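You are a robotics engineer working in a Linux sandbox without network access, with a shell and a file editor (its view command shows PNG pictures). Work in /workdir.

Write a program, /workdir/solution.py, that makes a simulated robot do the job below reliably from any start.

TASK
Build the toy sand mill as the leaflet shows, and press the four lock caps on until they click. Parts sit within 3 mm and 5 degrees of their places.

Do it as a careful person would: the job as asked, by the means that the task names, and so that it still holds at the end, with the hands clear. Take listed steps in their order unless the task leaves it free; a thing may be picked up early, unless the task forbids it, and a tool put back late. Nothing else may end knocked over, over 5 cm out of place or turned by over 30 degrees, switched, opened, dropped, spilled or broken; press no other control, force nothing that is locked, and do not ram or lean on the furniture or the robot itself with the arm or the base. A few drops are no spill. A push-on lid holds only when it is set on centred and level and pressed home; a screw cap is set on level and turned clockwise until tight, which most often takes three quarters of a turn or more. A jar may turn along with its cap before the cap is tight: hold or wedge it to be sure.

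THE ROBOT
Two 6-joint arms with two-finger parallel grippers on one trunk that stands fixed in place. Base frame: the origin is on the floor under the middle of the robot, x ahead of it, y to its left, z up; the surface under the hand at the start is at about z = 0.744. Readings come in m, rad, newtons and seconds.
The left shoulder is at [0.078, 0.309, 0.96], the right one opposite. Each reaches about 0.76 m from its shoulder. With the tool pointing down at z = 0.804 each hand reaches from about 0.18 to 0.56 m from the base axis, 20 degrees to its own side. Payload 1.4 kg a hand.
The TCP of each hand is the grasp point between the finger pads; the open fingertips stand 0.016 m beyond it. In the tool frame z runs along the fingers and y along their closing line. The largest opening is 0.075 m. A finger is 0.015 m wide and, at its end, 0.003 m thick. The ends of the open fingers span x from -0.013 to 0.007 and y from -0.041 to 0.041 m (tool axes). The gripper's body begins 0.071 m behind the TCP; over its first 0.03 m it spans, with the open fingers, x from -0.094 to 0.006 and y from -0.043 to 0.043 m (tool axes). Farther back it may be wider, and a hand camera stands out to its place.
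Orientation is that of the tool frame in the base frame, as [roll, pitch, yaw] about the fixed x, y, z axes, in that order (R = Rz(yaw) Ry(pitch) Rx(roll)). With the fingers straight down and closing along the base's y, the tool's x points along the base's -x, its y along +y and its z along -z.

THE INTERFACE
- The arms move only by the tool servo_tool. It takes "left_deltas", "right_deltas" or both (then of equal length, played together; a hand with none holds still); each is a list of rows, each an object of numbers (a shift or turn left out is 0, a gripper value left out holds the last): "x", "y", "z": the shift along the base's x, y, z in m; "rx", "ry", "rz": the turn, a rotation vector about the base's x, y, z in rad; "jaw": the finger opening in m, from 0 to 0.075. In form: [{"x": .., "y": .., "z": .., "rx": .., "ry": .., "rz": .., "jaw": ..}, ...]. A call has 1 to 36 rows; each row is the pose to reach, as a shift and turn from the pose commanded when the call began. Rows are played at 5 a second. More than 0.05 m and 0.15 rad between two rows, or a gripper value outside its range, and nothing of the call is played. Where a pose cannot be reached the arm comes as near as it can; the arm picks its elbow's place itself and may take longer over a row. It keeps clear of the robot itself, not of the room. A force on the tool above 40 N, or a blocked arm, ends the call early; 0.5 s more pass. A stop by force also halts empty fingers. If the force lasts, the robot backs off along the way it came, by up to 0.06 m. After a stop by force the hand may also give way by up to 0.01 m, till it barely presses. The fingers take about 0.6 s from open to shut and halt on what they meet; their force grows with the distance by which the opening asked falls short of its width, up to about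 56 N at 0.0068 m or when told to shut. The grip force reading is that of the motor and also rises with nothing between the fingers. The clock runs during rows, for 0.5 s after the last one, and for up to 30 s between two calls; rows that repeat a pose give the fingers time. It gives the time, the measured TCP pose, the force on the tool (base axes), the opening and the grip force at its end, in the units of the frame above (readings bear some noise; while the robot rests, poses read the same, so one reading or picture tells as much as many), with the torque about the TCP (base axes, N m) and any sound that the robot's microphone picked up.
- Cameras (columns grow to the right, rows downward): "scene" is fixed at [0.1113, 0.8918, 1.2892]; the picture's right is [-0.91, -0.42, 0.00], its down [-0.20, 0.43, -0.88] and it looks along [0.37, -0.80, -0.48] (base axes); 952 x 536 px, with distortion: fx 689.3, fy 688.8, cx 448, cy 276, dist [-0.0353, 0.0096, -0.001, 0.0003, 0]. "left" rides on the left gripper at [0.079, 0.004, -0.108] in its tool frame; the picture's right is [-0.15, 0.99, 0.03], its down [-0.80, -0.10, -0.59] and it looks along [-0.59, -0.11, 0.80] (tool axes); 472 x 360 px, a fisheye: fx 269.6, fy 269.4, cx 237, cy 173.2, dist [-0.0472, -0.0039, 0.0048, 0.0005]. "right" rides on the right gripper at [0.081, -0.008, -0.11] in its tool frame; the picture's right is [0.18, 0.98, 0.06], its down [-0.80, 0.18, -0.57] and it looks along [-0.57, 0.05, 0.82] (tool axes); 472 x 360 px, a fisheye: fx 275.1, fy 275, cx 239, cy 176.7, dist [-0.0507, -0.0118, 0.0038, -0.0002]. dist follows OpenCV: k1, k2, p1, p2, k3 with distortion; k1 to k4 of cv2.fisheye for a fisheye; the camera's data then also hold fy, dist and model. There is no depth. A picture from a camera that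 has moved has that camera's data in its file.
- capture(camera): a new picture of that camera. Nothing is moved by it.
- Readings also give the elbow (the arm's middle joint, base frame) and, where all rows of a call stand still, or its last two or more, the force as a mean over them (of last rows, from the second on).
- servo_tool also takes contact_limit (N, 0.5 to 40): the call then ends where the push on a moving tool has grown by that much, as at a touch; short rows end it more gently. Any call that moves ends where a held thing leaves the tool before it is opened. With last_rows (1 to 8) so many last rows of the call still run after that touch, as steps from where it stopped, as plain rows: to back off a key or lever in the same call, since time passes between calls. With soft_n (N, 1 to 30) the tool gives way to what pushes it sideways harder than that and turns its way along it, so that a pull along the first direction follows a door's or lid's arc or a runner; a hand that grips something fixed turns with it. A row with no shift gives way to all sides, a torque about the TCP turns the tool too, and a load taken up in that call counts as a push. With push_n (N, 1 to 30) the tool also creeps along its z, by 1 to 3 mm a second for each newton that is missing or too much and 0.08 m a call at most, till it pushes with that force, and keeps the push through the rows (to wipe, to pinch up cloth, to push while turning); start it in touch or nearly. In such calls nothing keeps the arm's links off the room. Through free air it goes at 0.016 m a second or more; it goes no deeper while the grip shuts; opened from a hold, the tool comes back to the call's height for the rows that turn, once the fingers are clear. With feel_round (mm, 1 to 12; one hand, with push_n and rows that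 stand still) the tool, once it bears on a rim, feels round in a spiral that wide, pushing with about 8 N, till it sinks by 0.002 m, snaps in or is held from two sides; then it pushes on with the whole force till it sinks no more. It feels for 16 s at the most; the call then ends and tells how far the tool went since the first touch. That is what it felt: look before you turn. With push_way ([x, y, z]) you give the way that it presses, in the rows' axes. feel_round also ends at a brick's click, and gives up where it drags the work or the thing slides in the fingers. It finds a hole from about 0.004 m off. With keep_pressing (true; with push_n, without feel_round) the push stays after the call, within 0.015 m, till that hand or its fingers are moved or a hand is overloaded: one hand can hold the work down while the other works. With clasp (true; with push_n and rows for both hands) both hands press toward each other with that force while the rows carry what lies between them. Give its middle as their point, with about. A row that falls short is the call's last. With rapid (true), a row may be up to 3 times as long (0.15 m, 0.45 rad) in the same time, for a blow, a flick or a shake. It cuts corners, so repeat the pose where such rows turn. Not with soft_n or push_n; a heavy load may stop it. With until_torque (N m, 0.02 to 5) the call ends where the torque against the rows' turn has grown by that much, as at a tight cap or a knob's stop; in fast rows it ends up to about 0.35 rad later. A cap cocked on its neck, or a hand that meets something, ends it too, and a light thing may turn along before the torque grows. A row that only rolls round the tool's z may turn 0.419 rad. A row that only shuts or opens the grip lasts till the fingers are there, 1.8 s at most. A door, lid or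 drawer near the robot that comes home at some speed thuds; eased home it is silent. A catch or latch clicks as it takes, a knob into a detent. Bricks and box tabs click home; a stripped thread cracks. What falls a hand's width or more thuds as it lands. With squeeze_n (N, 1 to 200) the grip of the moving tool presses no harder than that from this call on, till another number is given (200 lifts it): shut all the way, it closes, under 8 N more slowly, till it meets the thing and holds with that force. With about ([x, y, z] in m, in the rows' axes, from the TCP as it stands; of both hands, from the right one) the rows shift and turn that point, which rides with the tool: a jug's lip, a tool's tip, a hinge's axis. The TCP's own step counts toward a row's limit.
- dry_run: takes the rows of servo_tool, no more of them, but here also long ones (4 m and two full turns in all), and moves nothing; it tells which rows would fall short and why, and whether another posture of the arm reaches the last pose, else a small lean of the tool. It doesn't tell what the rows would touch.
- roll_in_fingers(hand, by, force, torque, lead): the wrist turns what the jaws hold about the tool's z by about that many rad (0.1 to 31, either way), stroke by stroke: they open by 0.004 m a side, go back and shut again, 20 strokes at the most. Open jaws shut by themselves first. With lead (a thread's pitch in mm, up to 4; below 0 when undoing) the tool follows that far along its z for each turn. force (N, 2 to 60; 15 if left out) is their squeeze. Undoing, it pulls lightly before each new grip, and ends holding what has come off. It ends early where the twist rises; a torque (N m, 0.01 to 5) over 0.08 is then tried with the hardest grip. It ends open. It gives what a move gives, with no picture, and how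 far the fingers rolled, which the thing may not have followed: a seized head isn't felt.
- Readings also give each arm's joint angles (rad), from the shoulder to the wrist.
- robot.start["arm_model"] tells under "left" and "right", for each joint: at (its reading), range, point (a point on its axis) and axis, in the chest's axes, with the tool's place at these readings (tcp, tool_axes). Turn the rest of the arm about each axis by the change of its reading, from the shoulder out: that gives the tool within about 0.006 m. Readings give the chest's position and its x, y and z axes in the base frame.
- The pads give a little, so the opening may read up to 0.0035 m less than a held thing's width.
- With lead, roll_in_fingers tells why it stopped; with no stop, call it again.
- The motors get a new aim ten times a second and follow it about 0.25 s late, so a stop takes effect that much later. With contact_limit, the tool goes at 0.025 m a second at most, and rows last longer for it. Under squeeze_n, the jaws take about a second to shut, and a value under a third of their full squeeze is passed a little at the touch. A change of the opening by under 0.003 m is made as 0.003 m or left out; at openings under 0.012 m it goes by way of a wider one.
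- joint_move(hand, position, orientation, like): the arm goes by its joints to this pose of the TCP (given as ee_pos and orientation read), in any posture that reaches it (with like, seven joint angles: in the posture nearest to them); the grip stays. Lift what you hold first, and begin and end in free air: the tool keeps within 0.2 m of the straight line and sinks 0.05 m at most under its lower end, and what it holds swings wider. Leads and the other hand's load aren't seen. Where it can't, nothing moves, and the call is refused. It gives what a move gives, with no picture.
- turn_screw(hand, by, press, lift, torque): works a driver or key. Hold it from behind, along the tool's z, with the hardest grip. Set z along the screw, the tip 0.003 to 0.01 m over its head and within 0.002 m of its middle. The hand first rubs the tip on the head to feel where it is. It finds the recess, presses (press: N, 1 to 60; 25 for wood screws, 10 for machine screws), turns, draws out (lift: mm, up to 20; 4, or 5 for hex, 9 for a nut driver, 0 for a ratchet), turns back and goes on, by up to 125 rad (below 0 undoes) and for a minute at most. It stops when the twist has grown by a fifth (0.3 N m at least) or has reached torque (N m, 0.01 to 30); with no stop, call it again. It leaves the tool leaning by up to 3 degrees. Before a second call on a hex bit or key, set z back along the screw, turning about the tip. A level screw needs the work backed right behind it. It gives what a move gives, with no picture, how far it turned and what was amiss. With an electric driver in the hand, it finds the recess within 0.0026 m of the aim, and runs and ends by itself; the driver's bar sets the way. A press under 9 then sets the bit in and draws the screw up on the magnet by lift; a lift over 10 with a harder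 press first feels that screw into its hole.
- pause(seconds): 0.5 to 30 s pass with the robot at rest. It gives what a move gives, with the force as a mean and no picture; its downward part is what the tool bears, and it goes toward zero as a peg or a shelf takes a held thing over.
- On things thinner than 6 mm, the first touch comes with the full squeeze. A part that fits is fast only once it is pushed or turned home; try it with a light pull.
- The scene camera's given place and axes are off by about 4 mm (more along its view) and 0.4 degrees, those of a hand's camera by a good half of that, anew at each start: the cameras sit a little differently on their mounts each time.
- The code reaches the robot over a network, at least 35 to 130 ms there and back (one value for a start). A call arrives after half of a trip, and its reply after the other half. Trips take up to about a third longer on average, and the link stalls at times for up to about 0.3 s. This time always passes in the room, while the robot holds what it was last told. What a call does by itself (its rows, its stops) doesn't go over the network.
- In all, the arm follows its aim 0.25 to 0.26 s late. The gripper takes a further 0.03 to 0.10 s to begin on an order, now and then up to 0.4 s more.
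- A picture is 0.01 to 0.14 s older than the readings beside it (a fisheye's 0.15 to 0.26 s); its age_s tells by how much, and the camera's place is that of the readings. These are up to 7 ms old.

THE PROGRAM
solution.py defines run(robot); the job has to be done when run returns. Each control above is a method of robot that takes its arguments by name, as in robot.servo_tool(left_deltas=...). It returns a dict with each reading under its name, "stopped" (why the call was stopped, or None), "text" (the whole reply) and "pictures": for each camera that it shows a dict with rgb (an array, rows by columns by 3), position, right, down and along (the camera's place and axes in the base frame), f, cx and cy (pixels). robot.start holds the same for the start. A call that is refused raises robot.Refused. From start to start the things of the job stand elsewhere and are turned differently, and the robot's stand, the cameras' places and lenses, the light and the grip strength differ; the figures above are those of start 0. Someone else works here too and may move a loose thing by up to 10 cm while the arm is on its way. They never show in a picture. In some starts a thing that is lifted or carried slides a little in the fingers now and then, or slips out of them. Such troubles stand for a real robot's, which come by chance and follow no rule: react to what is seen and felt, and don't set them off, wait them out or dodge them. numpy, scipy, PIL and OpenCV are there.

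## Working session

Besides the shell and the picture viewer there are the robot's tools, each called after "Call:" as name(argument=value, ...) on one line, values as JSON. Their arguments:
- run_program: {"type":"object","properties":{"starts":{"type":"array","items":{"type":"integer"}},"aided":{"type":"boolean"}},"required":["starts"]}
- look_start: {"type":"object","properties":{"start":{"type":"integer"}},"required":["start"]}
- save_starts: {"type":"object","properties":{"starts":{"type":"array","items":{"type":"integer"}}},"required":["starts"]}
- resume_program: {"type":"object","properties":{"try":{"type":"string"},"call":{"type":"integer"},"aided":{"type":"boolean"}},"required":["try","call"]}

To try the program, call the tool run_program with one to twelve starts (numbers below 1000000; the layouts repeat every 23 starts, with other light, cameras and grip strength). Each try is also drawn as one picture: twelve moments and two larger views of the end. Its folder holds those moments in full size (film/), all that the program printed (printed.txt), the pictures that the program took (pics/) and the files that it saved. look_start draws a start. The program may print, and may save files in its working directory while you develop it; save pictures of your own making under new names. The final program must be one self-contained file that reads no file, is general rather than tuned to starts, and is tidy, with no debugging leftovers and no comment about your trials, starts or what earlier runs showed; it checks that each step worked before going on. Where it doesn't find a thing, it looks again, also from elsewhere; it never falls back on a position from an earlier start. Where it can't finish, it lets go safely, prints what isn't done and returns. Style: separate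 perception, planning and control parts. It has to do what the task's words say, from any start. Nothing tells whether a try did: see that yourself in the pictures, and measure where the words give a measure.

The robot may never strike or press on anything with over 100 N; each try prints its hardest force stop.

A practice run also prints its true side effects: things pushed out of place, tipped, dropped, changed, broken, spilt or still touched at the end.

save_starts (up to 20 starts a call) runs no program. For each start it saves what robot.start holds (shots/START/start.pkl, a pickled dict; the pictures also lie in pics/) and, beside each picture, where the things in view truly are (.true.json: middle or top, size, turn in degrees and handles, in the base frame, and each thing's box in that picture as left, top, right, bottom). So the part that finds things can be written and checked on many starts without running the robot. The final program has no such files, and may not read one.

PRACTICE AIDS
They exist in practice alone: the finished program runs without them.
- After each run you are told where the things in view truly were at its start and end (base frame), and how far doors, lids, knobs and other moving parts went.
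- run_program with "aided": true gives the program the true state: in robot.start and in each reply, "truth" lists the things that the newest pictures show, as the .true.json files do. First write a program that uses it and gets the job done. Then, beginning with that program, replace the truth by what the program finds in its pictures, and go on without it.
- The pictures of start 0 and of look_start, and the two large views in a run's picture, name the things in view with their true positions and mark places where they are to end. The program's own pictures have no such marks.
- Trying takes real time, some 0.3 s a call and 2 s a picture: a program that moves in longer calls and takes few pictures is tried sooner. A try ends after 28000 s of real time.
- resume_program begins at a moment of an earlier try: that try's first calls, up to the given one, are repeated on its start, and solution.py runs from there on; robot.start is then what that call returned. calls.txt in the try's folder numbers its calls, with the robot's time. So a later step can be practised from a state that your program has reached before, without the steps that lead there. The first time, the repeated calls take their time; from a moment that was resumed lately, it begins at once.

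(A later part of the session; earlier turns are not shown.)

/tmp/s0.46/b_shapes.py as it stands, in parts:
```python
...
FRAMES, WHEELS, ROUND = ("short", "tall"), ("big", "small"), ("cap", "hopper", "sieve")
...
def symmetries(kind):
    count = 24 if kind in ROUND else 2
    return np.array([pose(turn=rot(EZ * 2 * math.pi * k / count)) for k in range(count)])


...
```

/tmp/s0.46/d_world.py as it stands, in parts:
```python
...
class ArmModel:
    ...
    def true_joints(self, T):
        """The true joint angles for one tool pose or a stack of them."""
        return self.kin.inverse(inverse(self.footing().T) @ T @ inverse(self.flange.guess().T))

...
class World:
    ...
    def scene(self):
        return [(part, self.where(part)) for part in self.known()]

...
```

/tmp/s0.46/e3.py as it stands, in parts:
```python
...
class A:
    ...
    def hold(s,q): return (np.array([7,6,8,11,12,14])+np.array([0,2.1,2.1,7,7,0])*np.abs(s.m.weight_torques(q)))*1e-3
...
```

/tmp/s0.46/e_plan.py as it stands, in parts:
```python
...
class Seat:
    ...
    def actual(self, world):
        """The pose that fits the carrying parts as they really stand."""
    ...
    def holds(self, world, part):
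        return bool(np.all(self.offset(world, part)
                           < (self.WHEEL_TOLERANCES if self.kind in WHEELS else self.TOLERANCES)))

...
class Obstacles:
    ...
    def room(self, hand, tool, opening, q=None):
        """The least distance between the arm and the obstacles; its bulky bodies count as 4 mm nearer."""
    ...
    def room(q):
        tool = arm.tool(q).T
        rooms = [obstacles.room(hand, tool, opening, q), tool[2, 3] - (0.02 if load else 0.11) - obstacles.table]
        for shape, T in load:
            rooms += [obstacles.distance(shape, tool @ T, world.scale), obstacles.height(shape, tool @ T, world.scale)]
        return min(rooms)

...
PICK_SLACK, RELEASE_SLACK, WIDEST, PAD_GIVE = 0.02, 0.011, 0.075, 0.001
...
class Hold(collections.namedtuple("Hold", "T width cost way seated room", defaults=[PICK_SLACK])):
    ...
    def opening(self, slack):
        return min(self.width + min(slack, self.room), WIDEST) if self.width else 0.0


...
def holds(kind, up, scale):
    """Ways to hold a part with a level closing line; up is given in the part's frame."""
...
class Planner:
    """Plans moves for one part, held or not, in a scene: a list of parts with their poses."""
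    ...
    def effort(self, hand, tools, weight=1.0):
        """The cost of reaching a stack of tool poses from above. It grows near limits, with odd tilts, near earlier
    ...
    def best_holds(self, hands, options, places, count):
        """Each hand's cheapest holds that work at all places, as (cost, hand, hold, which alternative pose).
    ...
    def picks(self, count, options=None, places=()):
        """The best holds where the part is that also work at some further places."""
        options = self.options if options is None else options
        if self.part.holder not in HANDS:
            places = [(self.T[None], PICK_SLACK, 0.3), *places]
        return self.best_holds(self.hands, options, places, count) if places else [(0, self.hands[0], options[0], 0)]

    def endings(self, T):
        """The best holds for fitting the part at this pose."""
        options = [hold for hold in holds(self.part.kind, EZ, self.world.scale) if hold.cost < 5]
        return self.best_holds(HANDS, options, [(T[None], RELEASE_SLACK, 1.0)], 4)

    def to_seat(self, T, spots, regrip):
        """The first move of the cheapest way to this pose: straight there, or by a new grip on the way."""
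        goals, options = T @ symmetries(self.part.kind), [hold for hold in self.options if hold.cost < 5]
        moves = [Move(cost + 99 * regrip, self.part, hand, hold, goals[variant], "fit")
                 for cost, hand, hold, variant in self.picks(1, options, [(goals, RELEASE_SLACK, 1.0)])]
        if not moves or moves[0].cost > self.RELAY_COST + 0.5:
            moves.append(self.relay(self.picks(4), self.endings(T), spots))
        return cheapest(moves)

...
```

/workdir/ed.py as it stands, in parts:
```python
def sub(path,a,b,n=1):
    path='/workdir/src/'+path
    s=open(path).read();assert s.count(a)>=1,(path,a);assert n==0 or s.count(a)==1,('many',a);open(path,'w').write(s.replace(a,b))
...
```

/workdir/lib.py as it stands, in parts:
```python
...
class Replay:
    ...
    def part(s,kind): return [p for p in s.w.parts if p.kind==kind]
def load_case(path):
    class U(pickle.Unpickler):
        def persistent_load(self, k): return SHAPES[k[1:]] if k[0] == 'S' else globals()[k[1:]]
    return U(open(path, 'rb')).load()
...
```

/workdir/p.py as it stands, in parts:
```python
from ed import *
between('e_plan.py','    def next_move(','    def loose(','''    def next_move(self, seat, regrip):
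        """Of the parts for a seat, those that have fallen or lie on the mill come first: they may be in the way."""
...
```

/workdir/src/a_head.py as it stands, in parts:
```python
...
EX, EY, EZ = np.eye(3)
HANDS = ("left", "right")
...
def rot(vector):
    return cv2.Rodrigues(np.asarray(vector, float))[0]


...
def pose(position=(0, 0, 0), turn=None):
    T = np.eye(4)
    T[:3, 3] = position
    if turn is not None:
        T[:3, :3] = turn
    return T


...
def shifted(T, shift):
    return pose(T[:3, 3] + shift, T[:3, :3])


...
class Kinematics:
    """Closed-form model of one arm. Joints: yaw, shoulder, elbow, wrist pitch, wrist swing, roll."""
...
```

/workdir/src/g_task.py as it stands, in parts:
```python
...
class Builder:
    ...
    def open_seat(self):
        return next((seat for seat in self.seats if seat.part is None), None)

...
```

```bash
cd /workdir && cat > t113.py <<'E'
from lib import *
np.set_printoptions(precision=2,suppress=True,linewidth=200)
for n in (218,235,251,266):
    b=load_case(f'runs/052_start223/ck/{n}.pkl');w=b.world;seat=b.open_seat();p=[p for p in w.parts if p.kind=='small'][0]
    P=Planner(w,p,w.scene());T=seat.actual(w)
    print(n,'up',P.T[2,:3],'endings',[(round(c,1),h,(T@o.T)[:3,2]) for c,h,o,_ in P.endings(T)])
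    goals=T@symmetries('small');print(len(goals))
    opts=[h for h in P.options if h.cost<5]
    print('  fit',[(round(c,1),h,(goals[v]@o.T)[:3,2]) for c,h,o,v in P.picks(3,opts,[(goals,RELEASE_SLACK,1.0)])])
    for o in holds('small',EZ,w.scale):
        if o.cost<5:
            for h in HANDS:
                e=P.effort(h,(T@o.T)[None])[0]
                if e<6: print('     ',h,(T@o.T)[:3,2],'%.1f'%e,[round(P.others.room(h,shifted(T@o.T,l*EZ),o.opening(RELEASE_SLACK))*1000,1) for l in (.004,.022,.045)])
E
python3 t113.py; grep -n "def symmetries" -A12 src/*.py | head -20
```

```text
218 up [0. 0. 1.] endings [(np.float64(4.2), 'right', array([ 0.34,  0.36, -0.87]))]
2
  fit []
      right [ 0.34  0.36 -0.87] 1.1 [np.float64(3.0), np.float64(11.9), np.float64(23.4)]
      right [ 0.42  0.45 -0.79] 0.7 [np.float64(-3.6), np.float64(6.9), np.float64(21.1)]
      right [ 0.48  0.51 -0.71] 1.3 [np.float64(-5.4), np.float64(2.7), np.float64(18.6)]
      right [ 0.53  0.56 -0.64] 1.9 [np.float64(-5.7), np.float64(0.9), np.float64(16.4)]
      right [ 0.56  0.6  -0.57] 2.6 [np.float64(-5.7), np.float64(-0.9), np.float64(14.1)]
      right [ 0.59  0.63 -0.5 ] 3.4 [np.float64(-5.2), np.float64(-1.7), np.float64(11.7)]
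      right [ 0.62  0.65 -0.44] 4.1 [np.float64(-4.7), np.float64(-1.9), np.float64(9.6)]
      right [ 0.64  0.67 -0.38] 4.8 [np.float64(-4.5), np.float64(-2.0), np.float64(7.6)]
      right [ 0.65  0.69 -0.31] 5.7 [np.float64(-4.5), np.float64(-3.2), np.float64(6.2)]
235 up [-0.07 -0.    1.  ] endings [(np.float64(4.2), 'right', array([ 0.34,  0.36, -0.87]))]
2
  fit []
      right [ 0.34  0.36 -0.87] 1.0 [np.float64(2.9), np.float64(11.9), np.float64(23.4)]
      right [ 0.42  0.45 -0.79] 0.7 [np.float64(-3.5), np.float64(6.9), np.float64(21.1)]
      right [ 0.48  0.51 -0.71] 1.3 [np.float64(-5.4), np.float64(2.7), np.float64(18.6)]
      right [ 0.53  0.56 -0.64] 1.9 [np.float64(-5.7), np.float64(0.9), np.float64(16.5)]
      right [ 0.56  0.59 -0.57] 2.6 [np.float64(-5.7), np.float64(-1.0), np.float64(14.2)]
      right [ 0.59  0.63 -0.5 ] 3.4 [np.float64(-5.2), np.float64(-1.7), np.float64(11.7)]
      right [ 0.62  0.65 -0.44] 4.1 [np.float64(-4.7), np.float64(-1.9), np.float64(9.6)]
      right [ 0.64  0.67 -0.38] 4.8 [np.float64(-4.5), np.float64(-2.0), np.float64(7.7)]
      right [ 0.65  0.69 -0.31] 5.7 [np.float64(-4.4), np.float64(-3.1), np.float64(6.2)]
251 up [ 0.03 -0.    1.  ] endings [(np.float64(4.2), 'right', array([ 0.34,  0.36, -0.87]))]
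2
  fit []
      right [ 0.34  0.36 -0.87] 1.0 [np.float64(2.9), np.float64(11.9), np.float64(23.4)]
      right [ 0.42  0.45 -0.79] 0.7 [np.float64(-3.5), np.float64(6.9), np.float64(21.1)]
      right [ 0.48  0.51 -0.71] 1.3 [np.float64(-5.4), np.float64(2.7), np.float64(18.6)]
      right [ 0.52  0.56 -0.64] 1.9 [np.float64(-5.6), np.float64(0.9), np.float64(16.5)]
      right [ 0.56  0.6  -0.57] 2.6 [np.float64(-5.7), np.float64(-0.9), np.float64(14.2)]
      right [ 0.59  0.63 -0.5 ] 3.4 [np.float64(-5.2), np.float64(-1.8), np.float64(11.7)]
      right [ 0.62  0.65 -0.44] 4.1 [np.float64(-4.7), np.float64(-2.0), np.float64(9.7)]
      right [ 0.64  0.67 -0.38] 4.8 [np.float64(-4.5), np.float64(-2.0), np.float64(7.6)]
      right [ 0.65  0.69 -0.31] 5.7 [np.float64(-4.5), np.float64(-3.1), np.float64(6.3)]
266 up [ 0.01 -0.    1.  ] endings [(np.float64(4.2), 'right', array([ 0.34,  0.36, -0.87]))]
2
  fit [(np.float64(4.4), 'right', array([ 0.35,  0.37, -0.86]))]
      right [ 0.34  0.36 -0.87] 1.0 [np.float64(2.9), np.float64(11.9), np.float64(23.4)]
      right [ 0.42  0.45 -0.79] 0.7 [np.float64(-3.5), np.float64(6.9), np.float64(21.0)]
      right [ 0.48  0.51 -0.71] 1.3 [np.float64(-5.4), np.float64(2.7), np.float64(18.6)]
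      right [ 0.52  0.56 -0.64] 1.9 [np.float64(-5.6), np.float64(0.9), np.float64(16.4)]
      right [ 0.56  0.6  -0.57] 2.6 [np.float64(-5.7), np.float64(-0.9), np.float64(14.1)]
      right [ 0.59  0.63 -0.5 ] 3.4 [np.float64(-5.2), np.float64(-1.8), np.float64(11.7)]
      right [ 0.62  0.65 -0.44] 4.1 [np.float64(-4.7), np.float64(-2.0), np.float64(9.7)]
      right [ 0.63  0.68 -0.38] 4.8 [np.float64(-4.5), np.float64(-1.9), np.float64(7.6)]
      right [ 0.65  0.69 -0.31] 5.7 [np.float64(-4.5), np.float64(-3.1), np.float64(6.3)]
src/b_shapes.py:37:def symmetries(kind):
src/b_shapes.py-38-    count = 24 if kind in ROUND else 2
src/b_shapes.py-39-    return np.array([pose(turn=rot(EZ * 2 * math.pi * k / count)) for k in range(count)])
src/b_shapes.py-40-
src/b_shapes.py-41-
src/b_shapes.py-42-def unrolled(kind, T):
src/b_shapes.py-43-    """Of the poses in which a wheel looks the same, the most upright one. Other parts keep their pose."""
src/b_shapes.py-44-    rolls = np.radians(np.arange(0, 360 if kind in WHEELS else 1, 45))
src/b_shapes.py-45-    return max((T @ pose(turn=rot(EY * roll)) for roll in rolls), key=lambda twin: twin[2, 2])
src/b_shapes.py-46-
src/b_shapes.py-47-
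src/b_shapes.py-48-class Piece:
src/b_shapes.py-49-    """A convex solid, given by its corners."""
```

```bash
cd /workdir && cat > t114.py <<'E'
from lib import *
np.set_printoptions(precision=2,suppress=True,linewidth=200)
for run,n in (('052_start223',235),):
    b=load_case(f'runs/{run}/ck/{n}.pkl');w=b.world;seat=b.open_seat();p=[p for p in w.parts if p.kind=='small'][0]
    P=Planner(w,p,w.scene());T=seat.actual(w)
    print(w.x[w.arms['right'].shift]*1000,w.x[w.arms['left'].shift]*1000)
    TILTS=np.radians(np.arange(-44,44,2))
    for L in (.36,.45):
      Kinematics.LOW[2]=L
      for o in holds('small',EZ,w.scale):
        if o.cost<5:
            for h in HANDS:
                e=P.effort(h,(T@o.T)[None])[0]
                if e<60: print(L,h,'%.0f'%np.degrees(np.arccos(-(T@o.T)[2,2])),'%.1f'%e,w.arms[h].true_joints(T@o.T),[round(float(P.others.room(h,shifted(T@o.T,l*EZ),o.opening(RELEASE_SLACK)))*1000,1) for l in (.004,.022,.045)])
E
python3 t114.py
```

```text
[-11.03   3.75   5.37] [38.35  5.56 -2.33]
0.36 right 30 0.8 [ 0.45  0.97  0.89  0.8  -0.18 -0.31] [2.9, 11.9, 23.4]
0.36 right 38 0.7 [ 0.43  0.82  1.23  0.48 -0.23 -0.3 ] [-3.5, 6.9, 21.1]
0.36 right 45 1.3 [ 0.42  0.73  1.45  0.23 -0.28 -0.28] [-5.4, 2.7, 18.6]
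0.36 right 50 1.9 [ 0.41  0.69  1.58  0.05 -0.31 -0.27] [-5.7, 0.9, 16.5]
0.36 right 55 2.6 [ 0.4   0.66  1.7  -0.13 -0.34 -0.25] [-5.7, -1.0, 14.2]
0.36 right 60 3.4 [ 0.38  0.65  1.8  -0.3  -0.37 -0.22] [-5.2, -1.7, 11.7]
0.36 right 64 4.1 [ 0.38  0.66  1.87 -0.45 -0.39 -0.2 ] [-4.7, -1.9, 9.6]
0.36 right 68 4.8 [ 0.37  0.67  1.93 -0.6  -0.41 -0.18] [-4.5, -2.0, 7.7]
0.36 right 72 5.7 [ 0.36  0.69  1.98 -0.74 -0.43 -0.15] [-4.4, -3.1, 6.2]
0.36 right 76 6.6 [ 0.35  0.72  2.02 -0.89 -0.45 -0.12] [-4.4, -3.5, 4.5]
0.36 right 80 7.5 [ 0.35  0.77  2.05 -1.04 -0.46 -0.09] [-4.2, -3.7, 2.4]
0.45 right 30 1.0 [ 0.45  0.97  0.89  0.8  -0.18 -0.31] [2.9, 11.9, 23.4]
0.45 right 38 0.7 [ 0.43  0.82  1.23  0.48 -0.23 -0.3 ] [-3.5, 6.9, 21.1]
0.45 right 45 1.3 [ 0.42  0.73  1.45  0.23 -0.28 -0.28] [-5.4, 2.7, 18.6]
0.45 right 50 1.9 [ 0.41  0.69  1.58  0.05 -0.31 -0.27] [-5.7, 0.9, 16.5]
0.45 right 55 2.6 [ 0.4   0.66  1.7  -0.13 -0.34 -0.25] [-5.7, -1.0, 14.2]
0.45 right 60 3.4 [ 0.38  0.65  1.8  -0.3  -0.37 -0.22] [-5.2, -1.7, 11.7]
0.45 right 64 4.1 [ 0.38  0.66  1.87 -0.45 -0.39 -0.2 ] [-4.7, -1.9, 9.6]
0.45 right 68 4.8 [ 0.37  0.67  1.93 -0.6  -0.41 -0.18] [-4.5, -2.0, 7.7]
0.45 right 72 5.7 [ 0.36  0.69  1.98 -0.74 -0.43 -0.15] [-4.4, -3.1, 6.2]
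0.45 right 76 6.6 [ 0.35  0.72  2.02 -0.89 -0.45 -0.12] [-4.4, -3.5, 4.5]
0.45 right 80 7.5 [ 0.35  0.77  2.05 -1.04 -0.46 -0.09] [-4.2, -3.7, 2.4]
```

```bash
cd /workdir && python3 - <<'E'
from ed import *
sub('e_plan.py','''    def endings(self, T):
        """The best holds for fitting the part at this pose."""
        options = [hold for hold in holds(self.part.kind, EZ, self.world.scale) if hold.cost < 5]
        return self.best_holds(HANDS, options, [(T[None], RELEASE_SLACK, 1.0)], 4)
''','''    def seatings(self, poses):
        """These poses, and for a wheel, which is free to roll, the same ones rolled a little."""
        rolls = (0, -0.05, 0.05) if self.part.kind in WHEELS else (0,)
        return np.concatenate([poses @ pose(turn=rot(EY * roll)) for roll in rolls])

    def endings(self, T):
        """The best holds for fitting the part at this pose."""
        options = [hold for hold in holds(self.part.kind, EZ, self.world.scale) if hold.cost < 5]
        return self.best_holds(HANDS, options, [(self.seatings(T[None]), RELEASE_SLACK, 1.0)], 4)
''')
sub('e_plan.py','''        goals, options = T @ symmetries(self.part.kind), [hold for hold in self.options if hold.cost < 5]
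''','''        goals = self.seatings(T @ symmetries(self.part.kind))
        options = [hold for hold in self.options if hold.cost < 5]
''')
E
python3 t113.py | grep -v "^     "; (timeout 500 python3 t15.py 0.0 0 1 2 3 4 5 6 7 8 9 10 11 > /tmp/o1.txt 2>&1 & timeout 500 python3 t15.py 0.0 12 13 14 15 16 17 18 19 20 21 22 > /tmp/o2.txt 2>&1; wait); cat /tmp/o1.txt /tmp/o2.txt
```

```text
218 up [0. 0. 1.] endings [(np.float64(4.2), 'right', array([ 0.34,  0.36, -0.87]))]
2
  fit []
235 up [-0.07 -0.    1.  ] endings [(np.float64(4.2), 'right', array([ 0.34,  0.36, -0.87]))]
2
  fit []
251 up [ 0.03 -0.    1.  ] endings [(np.float64(4.2), 'right', array([ 0.34,  0.36, -0.87]))]
2
  fit []
266 up [ 0.01 -0.    1.  ] endings [(np.float64(4.2), 'right', array([ 0.34,  0.36, -0.87]))]
2
  fit [(np.float64(4.4), 'right', array([ 0.35,  0.37, -0.86]))]
0 17s sh:L20(0) sh:L20p2(3) bi:R38(3) ta:L20(0) ta:L20(1) sm:L10(1) de:R38(1) ca:L20(1) ca:L30(1) ca:R38(2) ca:R38(2) ho:L20(0) si:R38(1)
1 16s sh:L30(1) sh:L30p2(3) bi:R45(5) ta:L20p2(3) ta:L20(0) sm:L38p8>(7) sm:R20(1) de:R20(0) ca:R20(1) ca:R20(1) ca:R30(2) ca:R30(2) ho:R50(3) si:R30(1)
2 15s sh:L20p2(3) sh:L30p2(4) bi:L20(1) ta:L30p2(3) ta:L20(1) sm:L30(2) de:L50(3) ca:L38(2) ca:L30(1) ca:L38(2) ca:R45>(4) ca:L30(1) ho:L30(0) si:L30(1)
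3 11s sh:L20(0) sh:L20p2(3) bi:R30(2) ta:L20(0) ta:L20(0) sm:R20>(5) sm:L20(1) de:R30(1) ca:L30(1) ca:R20(1) ca:L30(1) ca:L38(2) ho:L20(0) si:L20(0)
4 14s sh:L20(0) sh:L10(1) bi:L10(1) ta:L20(0) ta:L20(0) sm:L20(1) de:L38(2) ca:L20(1) ca:L20(1) ca:L30(1) ca:R20>(4) ca:L30(1) ho:L30(0) si:L30(1)
5 17s sh:L20(0) sh:L38p2(4) bi:R20>(4) bi:L20(1) ta:L20p2(3) ta:L30p2(3) sm:R30>(6) sm:L30(3) de:L30(0) ca:L20(1) ca:L30(1) ca:R50(3) ca:R38(2) ho:L30(1) si:L38(1)
6 15s sh:L20(0) sh:L10(0) bi:L0(1) ta:L20(0) ta:L20(0) sm:L20(2) de:R30(1) ca:L30(1) ca:L20(1) ca:L20(1) ca:L30(1) ho:L20(0) si:R30(1)
7 11s sh:L10(1) sh:L30(2) bi:L20(1) ta:L20(0) ta:L20(1) sm:L10(1) de:L20(0) ca:L20(1) ca:L20(1) ca:L10(1) ca:L38(2) ho:L20(0) si:L30(1)
8 13s sh:L10(1) sh:L30p2>(3) sh:L20(0) bi:R50p14>(10) bi:R20(1) ta:L20(0) ta:L20(1) sm:R45p8>(7) sm:L20(1) de:R30(0) ca:L30(1) ca:R30(1) ca:R20(1) ca:R30(1) ho:L20(0) si:R45(2)
9 16s sh:L20(0) sh:L30p2(3) bi:L30(2) ta:L20(0) ta:L20p2(3) sm:L30(2) de:R38(1) ca:L30(1) ca:L38(2) ca:R30(1) ca:R30(2) ho:L30(0) si:R45(2)
10 15s sh:L20(0) sh:L30p2(4) bi:L20(1) ta:L20(1) ta:L20(2) sm:R20>(4) sm:L20(1) de:R30(1) ca:L30(1) ca:R30(1) ca:L20(1) ca:R30(3) ho:R38(1) si:L30(1)
11 17s ta:R38p2>(5) sh:R45p2>(4) sh:R30(0) sh:R72p12>(13) sh:R20(0) bi:R60>(7) bi:R20(1) ta:R20(0) ta:R20(0) sm:R30p8>(6) sm:R20(1) de:R30(0) ca:R30(1) ca:R38(2) ca:R20(1) ca:R20(1) ho:R30(1) si:R30(1)
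12 13s sh:L20(0) sh:L20p2(5) bi:R30(1) ta:L20(0) ta:L20(0) sm:R10(2) de:R20(0) ca:R20(1) ca:R30(1) ca:L30(1) ca:L30(1) ho:L20(0) si:R30(1)
13 13s sh:L20(0) sh:L20p2(3) bi:L30(1) ta:L20(0) ta:L20p2(3) sm:L10(1) de:L20(0) ca:L20(1) ca:L10(1) ca:L30(1) ca:L0>(3) ca:L20(1) ho:L20(0) si:L20(0)
14 16s sh:L30(1) sh:L38p2(4) bi:L20(1) ta:L30p2(3) ta:L38p2>(4) ta:L20(0) sm:L20(1) de:L45(2) ca:L30(1) ca:L20(1) ca:L20(1) ca:L30(1) ho:R38>(3) ho:L30(0) si:R20>(3) si:L30(0)
15 20s sh:L30p2(3) sh:L38p2(4) bi:L20(1) ta:L20(0) ta:L50p2>(4) ta:L20(0) sm:R20>(4) sm:L30(2) de:R30(0) ca:L20(1) ca:L20(1) ca:R45(3) ca:L45(3) ho:R45(2) si:R38(1)
16 44s ba:R30~(2) de:R0p14~(10) sh:L20>(3) sh:R30(0) sh:L20>(3) sh:R30(0) bi:R30(2) ta:L45p2(5) ta:L30p2(3) sm:L20>(5) sm:R30(2) de:R50>(6) de:R38(1) ca:R30(1) ca:R30(1) ca:R38(2) ca:R45(3) ho:R38(1) si:R38(2)
17 20s ca:R0p14~(13) sh:L30(1) sh:L38(1) bi:R20(1) ta:L20(1) ta:L30p2>(3) ta:L20(0) sm:L20(1) de:R50(3) ca:R30(1) ca:R30(1) ca:L38(2) ca:R50(4) ho:R38(1) si:R38(2)
18 16s sh:L30(1) sh:L30p2(3) bi:L20(1) ta:L20p2(3) ta:L45p2>(4) ta:L20(0) sm:R38>(5) sm:L20(2) de:R38(2) ca:L38(2) ca:R38(2) ca:R38(2) ca:R20>(3) ca:L30(1) ho:L30(0) si:R45(2)
19 16s sh:L20(1) sh:L30p2(3) bi:L10(1) ta:L20(1) ta:L20(2) sm:L38p8>(7) sm:L20(2) de:L20(0) ca:R38(2) ca:R30(1) ca:R38(3) ca:R0>(4) ca:L20(1) ho:R45(2) si:R45(2)
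20 19s sh:L10(0) sh:L30p2(3) bi:R20(1) ta:L20(0) ta:L38p2(4) sm:L20(1) de:R20(0) ca:R30(1) ca:R30(2) ca:R38(2) ca:L10(2) ho:R20(0) si:R20(0)
21 12s sh:L20(0) sh:L30(1) bi:L10(1) ta:L20(1) ta:L20(1) sm:R20(2) de:L38(1) ca:R20(1) ca:R20(1) ca:R30(1) ca:L38(2) ho:R30(0) si:L20(0)
22 18s sh:L20(0) sh:L10(0) bi:R20(1) ta:L20(0) ta:L20p2(3) sm:L20(1) de:R20(0) ca:L20(1) ca:L20(1) ca:R30(1) ca:R38(2) ho:R30(0) si:R30(1)
```

```bash
cd /workdir && grep -v "pic \|settle" runs/052_start178/dbg.txt | cut -c1-150 | tail -75
```

```text
   in [ -0.1  -0.7  -0.7  -5.4 -13.4 -16.9] [-2.   0.4  1.7]
   push 6 [ -0.1  -0.6  -0.9  -4.4 -13.  -15.7] [-0.3  0.3  3.4]
      !! 282 ['heard: snap']
   push 14 [ -1.9  -1.3   1.   -6.8  -5.9 -19.7] [ 0.  -0.1  4.3]
   RESULT [   -0.5    -0.      0.1     1.8    -6.3 -1305.5] [0.9 0.2 0.5]
MOVE cap right tilt 20 width 18 fit cost 1.2 [ 531.9 -389.5  746.7] -> [447.9  17.9 899.2] call 286 wall 601 cpu 63
   seen [ 0.9  1.9 -2.3 -2.6 -2.5 -0.1]
   gap 16.2 of 17.8
   in hand [  0.1  -0.   -1.2   0.4 -22.   -0.7] gap 16.2
   seen [-0.7 -0.2 -0.1 -8.8  7.9  1. ]
   in [-0.2 -0.4 -5.7 -2.4 -1.4  9.2] [0.5 0.9 2.3]
   push 6 [ 0.3  0.5 -1.3  1.3 -4.9  8.2] [3.2 3.1 5.3]
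      !! 307 ['heard: snap']
   push 14 [ 0.5  0.5  0.6  2.7 -4.7  8.3] [-0.2  1.3  5.8]
   RESULT [ -71.9  -23.1    0.1    3.8   -3.  -262.6] [0.1 0.1 0.3]
MOVE cap right tilt 38 width 18 fit cost 2.1 [ 459.7 -227.7  746.8] -> [519.1  40.5 898.9] call 311 wall 660 cpu 67
   seen [ 2.1  0.2  0.1 -0.8 -8.8 -6.7]
   gap 16.4 of 17.8
   in hand [ -0.1   0.1  -0.   -2.  -15.9   4. ] gap 16.4
   seen [ -0.2  -1.    3.4   7.    7.3 -43.8]
   seen [  0.5  -0.2   2.7   5.7  12.8 -47.4]
   in [-0.1  0.2 -0.6 -6.8 -1.7 11.3] [-0.8 -0.1  0.5]
   push 6 [ -2.2  -1.   -0.3 -13.1   6.6  11. ] [ 0.  -0.3  3.2]
      !! 340 ['heard: snap']
   push 14 [ -2.9  -0.7   1.4 -13.5   7.7  12.9] [-2.6 -3.3  1.6]
   RESULT [70.7 23.6 -0.1  5.4 -4.7 -2.9] [0.2 0.  0.4]
MOVE cap right tilt 50 width 18 fit cost 4.3 [ 714.4 -113.5  746.7] -> [428.   82.3 899. ] call 344 wall 731 cpu 71
   seen [ 1.3  3.   0.7 -2.6 -6.6 -5. ]
   gap 16.4 of 17.8
   in hand [  0.    0.2  -0.2   1.2 -39.3  -0.3] gap 16.4
   seen [-0.   0.2  0.1 -1.1 15.5 -7.9]
   in [ 0.1  0.3 -0.9 -9.4 -2.3 30.7] [-2.1 -2.1  0.6]
   push 6 [ -0.1   0.3  -0.8 -10.7  -0.8  31.6] [-0.4 -0.6  3.1]
      !! 368 ['heard: snap']
   push 14 [-0.3  1.   0.7 -8.1 -2.9 31.8] [ 0.1 -1.4  5.3]
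   RESULT [ -0.2  -0.1  -0.1   4.  -18.3 261.5] [0.3 0.2 1.1]
MOVE hopper right tilt 38 width 2 fit cost 1.0 [ 652.6 -235.3  746.6] -> [473.6  61.1 900.6] call 372 wall 783 cpu 74
   seen [ 0.7  3.2 -1.1 -1.9 -7.1  4.9]
   gap 0.8 of 2.0
   in hand [  1.1  -0.6  -1.2  -6.3   0.8 -27.1] gap 0.8
      regain hopper   0.76 -> 0.66 [ -1.7   1.9   3.3 -56.8 -34.6 -63.2]
      regain hopper   0.83 -> 0.79 [  -0.5    1.2    1.7  -91.5  -15.6 -114.2]
   seen [  0.1  -0.4  -0.6  -1.7  -4.3 -10.5]
   in [ -0.2   0.4   0.9   5.3  -9.5 -10. ] [2.  1.8 1.8]
      regain hopper   0.79 -> 0.85 [ -1.5   1.3   2.1 -19.7 -42.5  -7.6]
   seen [ -0.   -0.6  -1.    0.1  -3.1 -13.2]
   RESULT [  0.1  -1.5   0.4 -29.7 -22.7 -13.1] [1.8 0.1 2.1]
MOVE sieve right tilt 38 width 15 fit cost 1.7 [ 403.6 -368.8  746.9] -> [473.2  60.9 945.7] call 400 wall 830 cpu 80
   seen [ 0.3  0.3 -1.2 -0.7 -0.9  2.4]
   gap 13.6 of 15.3
   in hand [-0.2 -0.  -0.2  1.6 -5.7  2.1] gap 13.6
   seen [ -0.5   0.4   0.8  -6.6  -2.4 -14.1]
   in [ -0.1   0.3  -1.    1.3 -17.3  -8.5] [-1.8 -1.4 -0.4]
   seen [  0.6   0.2  -0.2   0.6 -17.6  -9.4]
      votes -9.876418910795564
   RESULT [   -0.3     0.1    -0.1   -15.2   -32.7 -1333.8] [0.9 0.1 1.9]
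      votes 22.978855847434488
      votes 34.722505759676096
   INSPECT gone ['small'] [('short', array([0.2, 0. , 0.2])), ('short', array([0.3, 0.3, 0.2])), ('big', array([1. , 0.5, 0.4])), ('tall', array([0.5,
MOVE sieve left tilt 20 width 15 fit cost 0.6 [472.2  62.2 948. ] -> [473.6  60.9 944.9] call 432 wall 896 cpu 84
      votes -0.14179089019125968
      votes -41.88105090625595
   seen [  3.7  -1.2   1.7  -6.8 -13.6   4.5]
   gap 13.8 of 15.2
   in hand [ 0.4 -0.   0.6 -3.1 16.1  1.1] gap 13.8
   seen [-0.1  0.4 -0.5 -9.6  7.7 38.6]
   in [  0.1   0.5  -3.  -16.6  -4.9  39. ] [-0.9  1.   0.5]
   seen [ -0.1  -0.1  -0.1 -22.   -5.2  48.4]
      votes -37.00178909301758
   RESULT [  0.1  -0.3  -0.6  -2.4  -8.  241.7] [0.9 0.  0.5]
      votes -22.563101793134138
      votes -26.634565200395173
   INSPECT gone ['big', 'small'] [('short', array([0.2, 0. , 0.2])), ('short', array([0.3, 0.3, 0.2])), ('big', array([1. , 0.5, 0.4])), ('tall', arra
DONE [] []
END wall 966 cpu 88
```

```bash
cd /workdir; grep "MOVE" runs/052_start178/dbg.txt | cut -c1-130 | head -12; cat runs/052_start178/printed.txt; ls runs/052_start178
```

```text
MOVE cap right tilt 0 width 0 slide cost 15.1 [ 765.5 -117.   744.8] -> [ 716.5 -107.2  744.8] call 24 wall 52 cpu 16
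MOVE short left tilt 30 width 9 fit cost 0.8 [639.7 207.5 745. ] -> [471.6  90.6 756.2] call 37 wall 97 cpu 21
MOVE short left tilt 38 width 9 fit cost 1.2 [655.4 143.2 745.4] -> [486.   29.9 756.5] call 65 wall 167 cpu 25
MOVE big right tilt 30 width 32 fit cost 2.2 [ 479.3 -132.9  778.7] -> [472.6  62.4 797.3] call 92 wall 217 cpu 29
MOVE tall left tilt 20 width 9 fit cost 0.3 [446.4 264.9 745.9] -> [462.6  94.1 812.3] call 127 wall 287 cpu 35
MOVE tall left tilt 30 width 18 relay cost 3.2 [628.9 316.3 746. ] -> [560. 250. 746.] call 154 wall 338 cpu 38
MOVE tall left tilt 20 width 9 fit cost 0.2 [560.9 250.3 746. ] -> [483.5  30.4 812. ] call 170 wall 361 cpu 40
MOVE small left tilt 20 width 32 fit cost 1.6 [550.6 445.6 770.7] -> [473.  62. 862.] call 200 wall 413 cpu 44
MOVE deck right tilt 50 width 46 fit cost 4.1 [670.1   7.9 746.8] -> [473.7  61.8 892.4] call 228 wall 463 cpu 48
MOVE cap left tilt 38 width 18 fit cost 2.1 [ 375.  -242.7  746.6] -> [498.8 104.9 899. ] call 256 wall 531 cpu 57
MOVE cap right tilt 20 width 18 fit cost 1.2 [ 531.9 -389.5  746.7] -> [447.9  17.9 899.2] call 286 wall 601 cpu 63
MOVE cap right tilt 38 width 18 fit cost 2.1 [ 459.7 -227.7  746.8] -> [519.1  40.5 898.9] call 311 wall 660 cpu 67
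The sand mill is built, and all four caps clicked.
calls.txt
ck
dbg.txt
film
film.png
log.pkl
o
pics
printed.txt
solution.py
```

```bash
cd /workdir; awk '/call 37 wall/,/call 65 wall/' runs/052_start178/dbg.txt | cut -c1-150; grep -rn -i "out of place\|side effect" runs/*/printed.txt | head
```

```text
MOVE short left tilt 30 width 9 fit cost 0.8 [639.7 207.5 745. ] -> [471.6  90.6 756.2] call 37 wall 97 cpu 21
      pic 18 left short 117/0.97
      pic 19 left short 151/0.97
   seen [-0.7 -2.1 -2.7 -4.1 -3.5  0.2]
     settle [-0.7  0.9 -1.9 10.6 -2.4  1. ]
     settle [-0.3  0.2 -1.5  1.2 -5.  14.7]
     settle [  2.9  -0.7  -1.2   1.1 -17.5   8.6]
     settle [ 0.9  0.1  2.3  4.2 -5.6 10.1]
   gap 8.5 of 9.4
      pic 20 left short 129/0.92
      pic 21 scene short 47/0.91
   in hand [-0.4 -0.1 -2.1 10.4  1.7  3.6] gap 8.5
      pic 22 left short 128/0.92 base 133/0.99
      pic 23 scene short 68/0.96 base 80/0.99
     settle [ -0.1  -0.5  -0.4   7.6   0.  -12.2]
      pic 24 left short 121/0.93 base 153/0.97
      pic 25 scene short 66/0.92 base 74/0.97
   seen [ -0.1  -0.4   0.5   6.5   0.1 -13.6]
   in [ -0.7  -0.2  -9.4   4.8  -1.9 -13.4] [-3.1  1.8  6.5]
   push 5 [  6.2  -4.5  -1.1  -5.  -22.7 -13.8] [-1.4  1.2  0.2]
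      pic 26 left short 121/0.97 base 139/1.00
      pic 27 scene short 74/1.00 base 69/0.99
   RESULT [-1.1 -0.1  0.7 -0.3  4.7  0.6] [1.1 0.7 0.3]
MOVE short left tilt 38 width 9 fit cost 1.2 [655.4 143.2 745.4] -> [486.   29.9 756.5] call 65 wall 167 cpu 25
```

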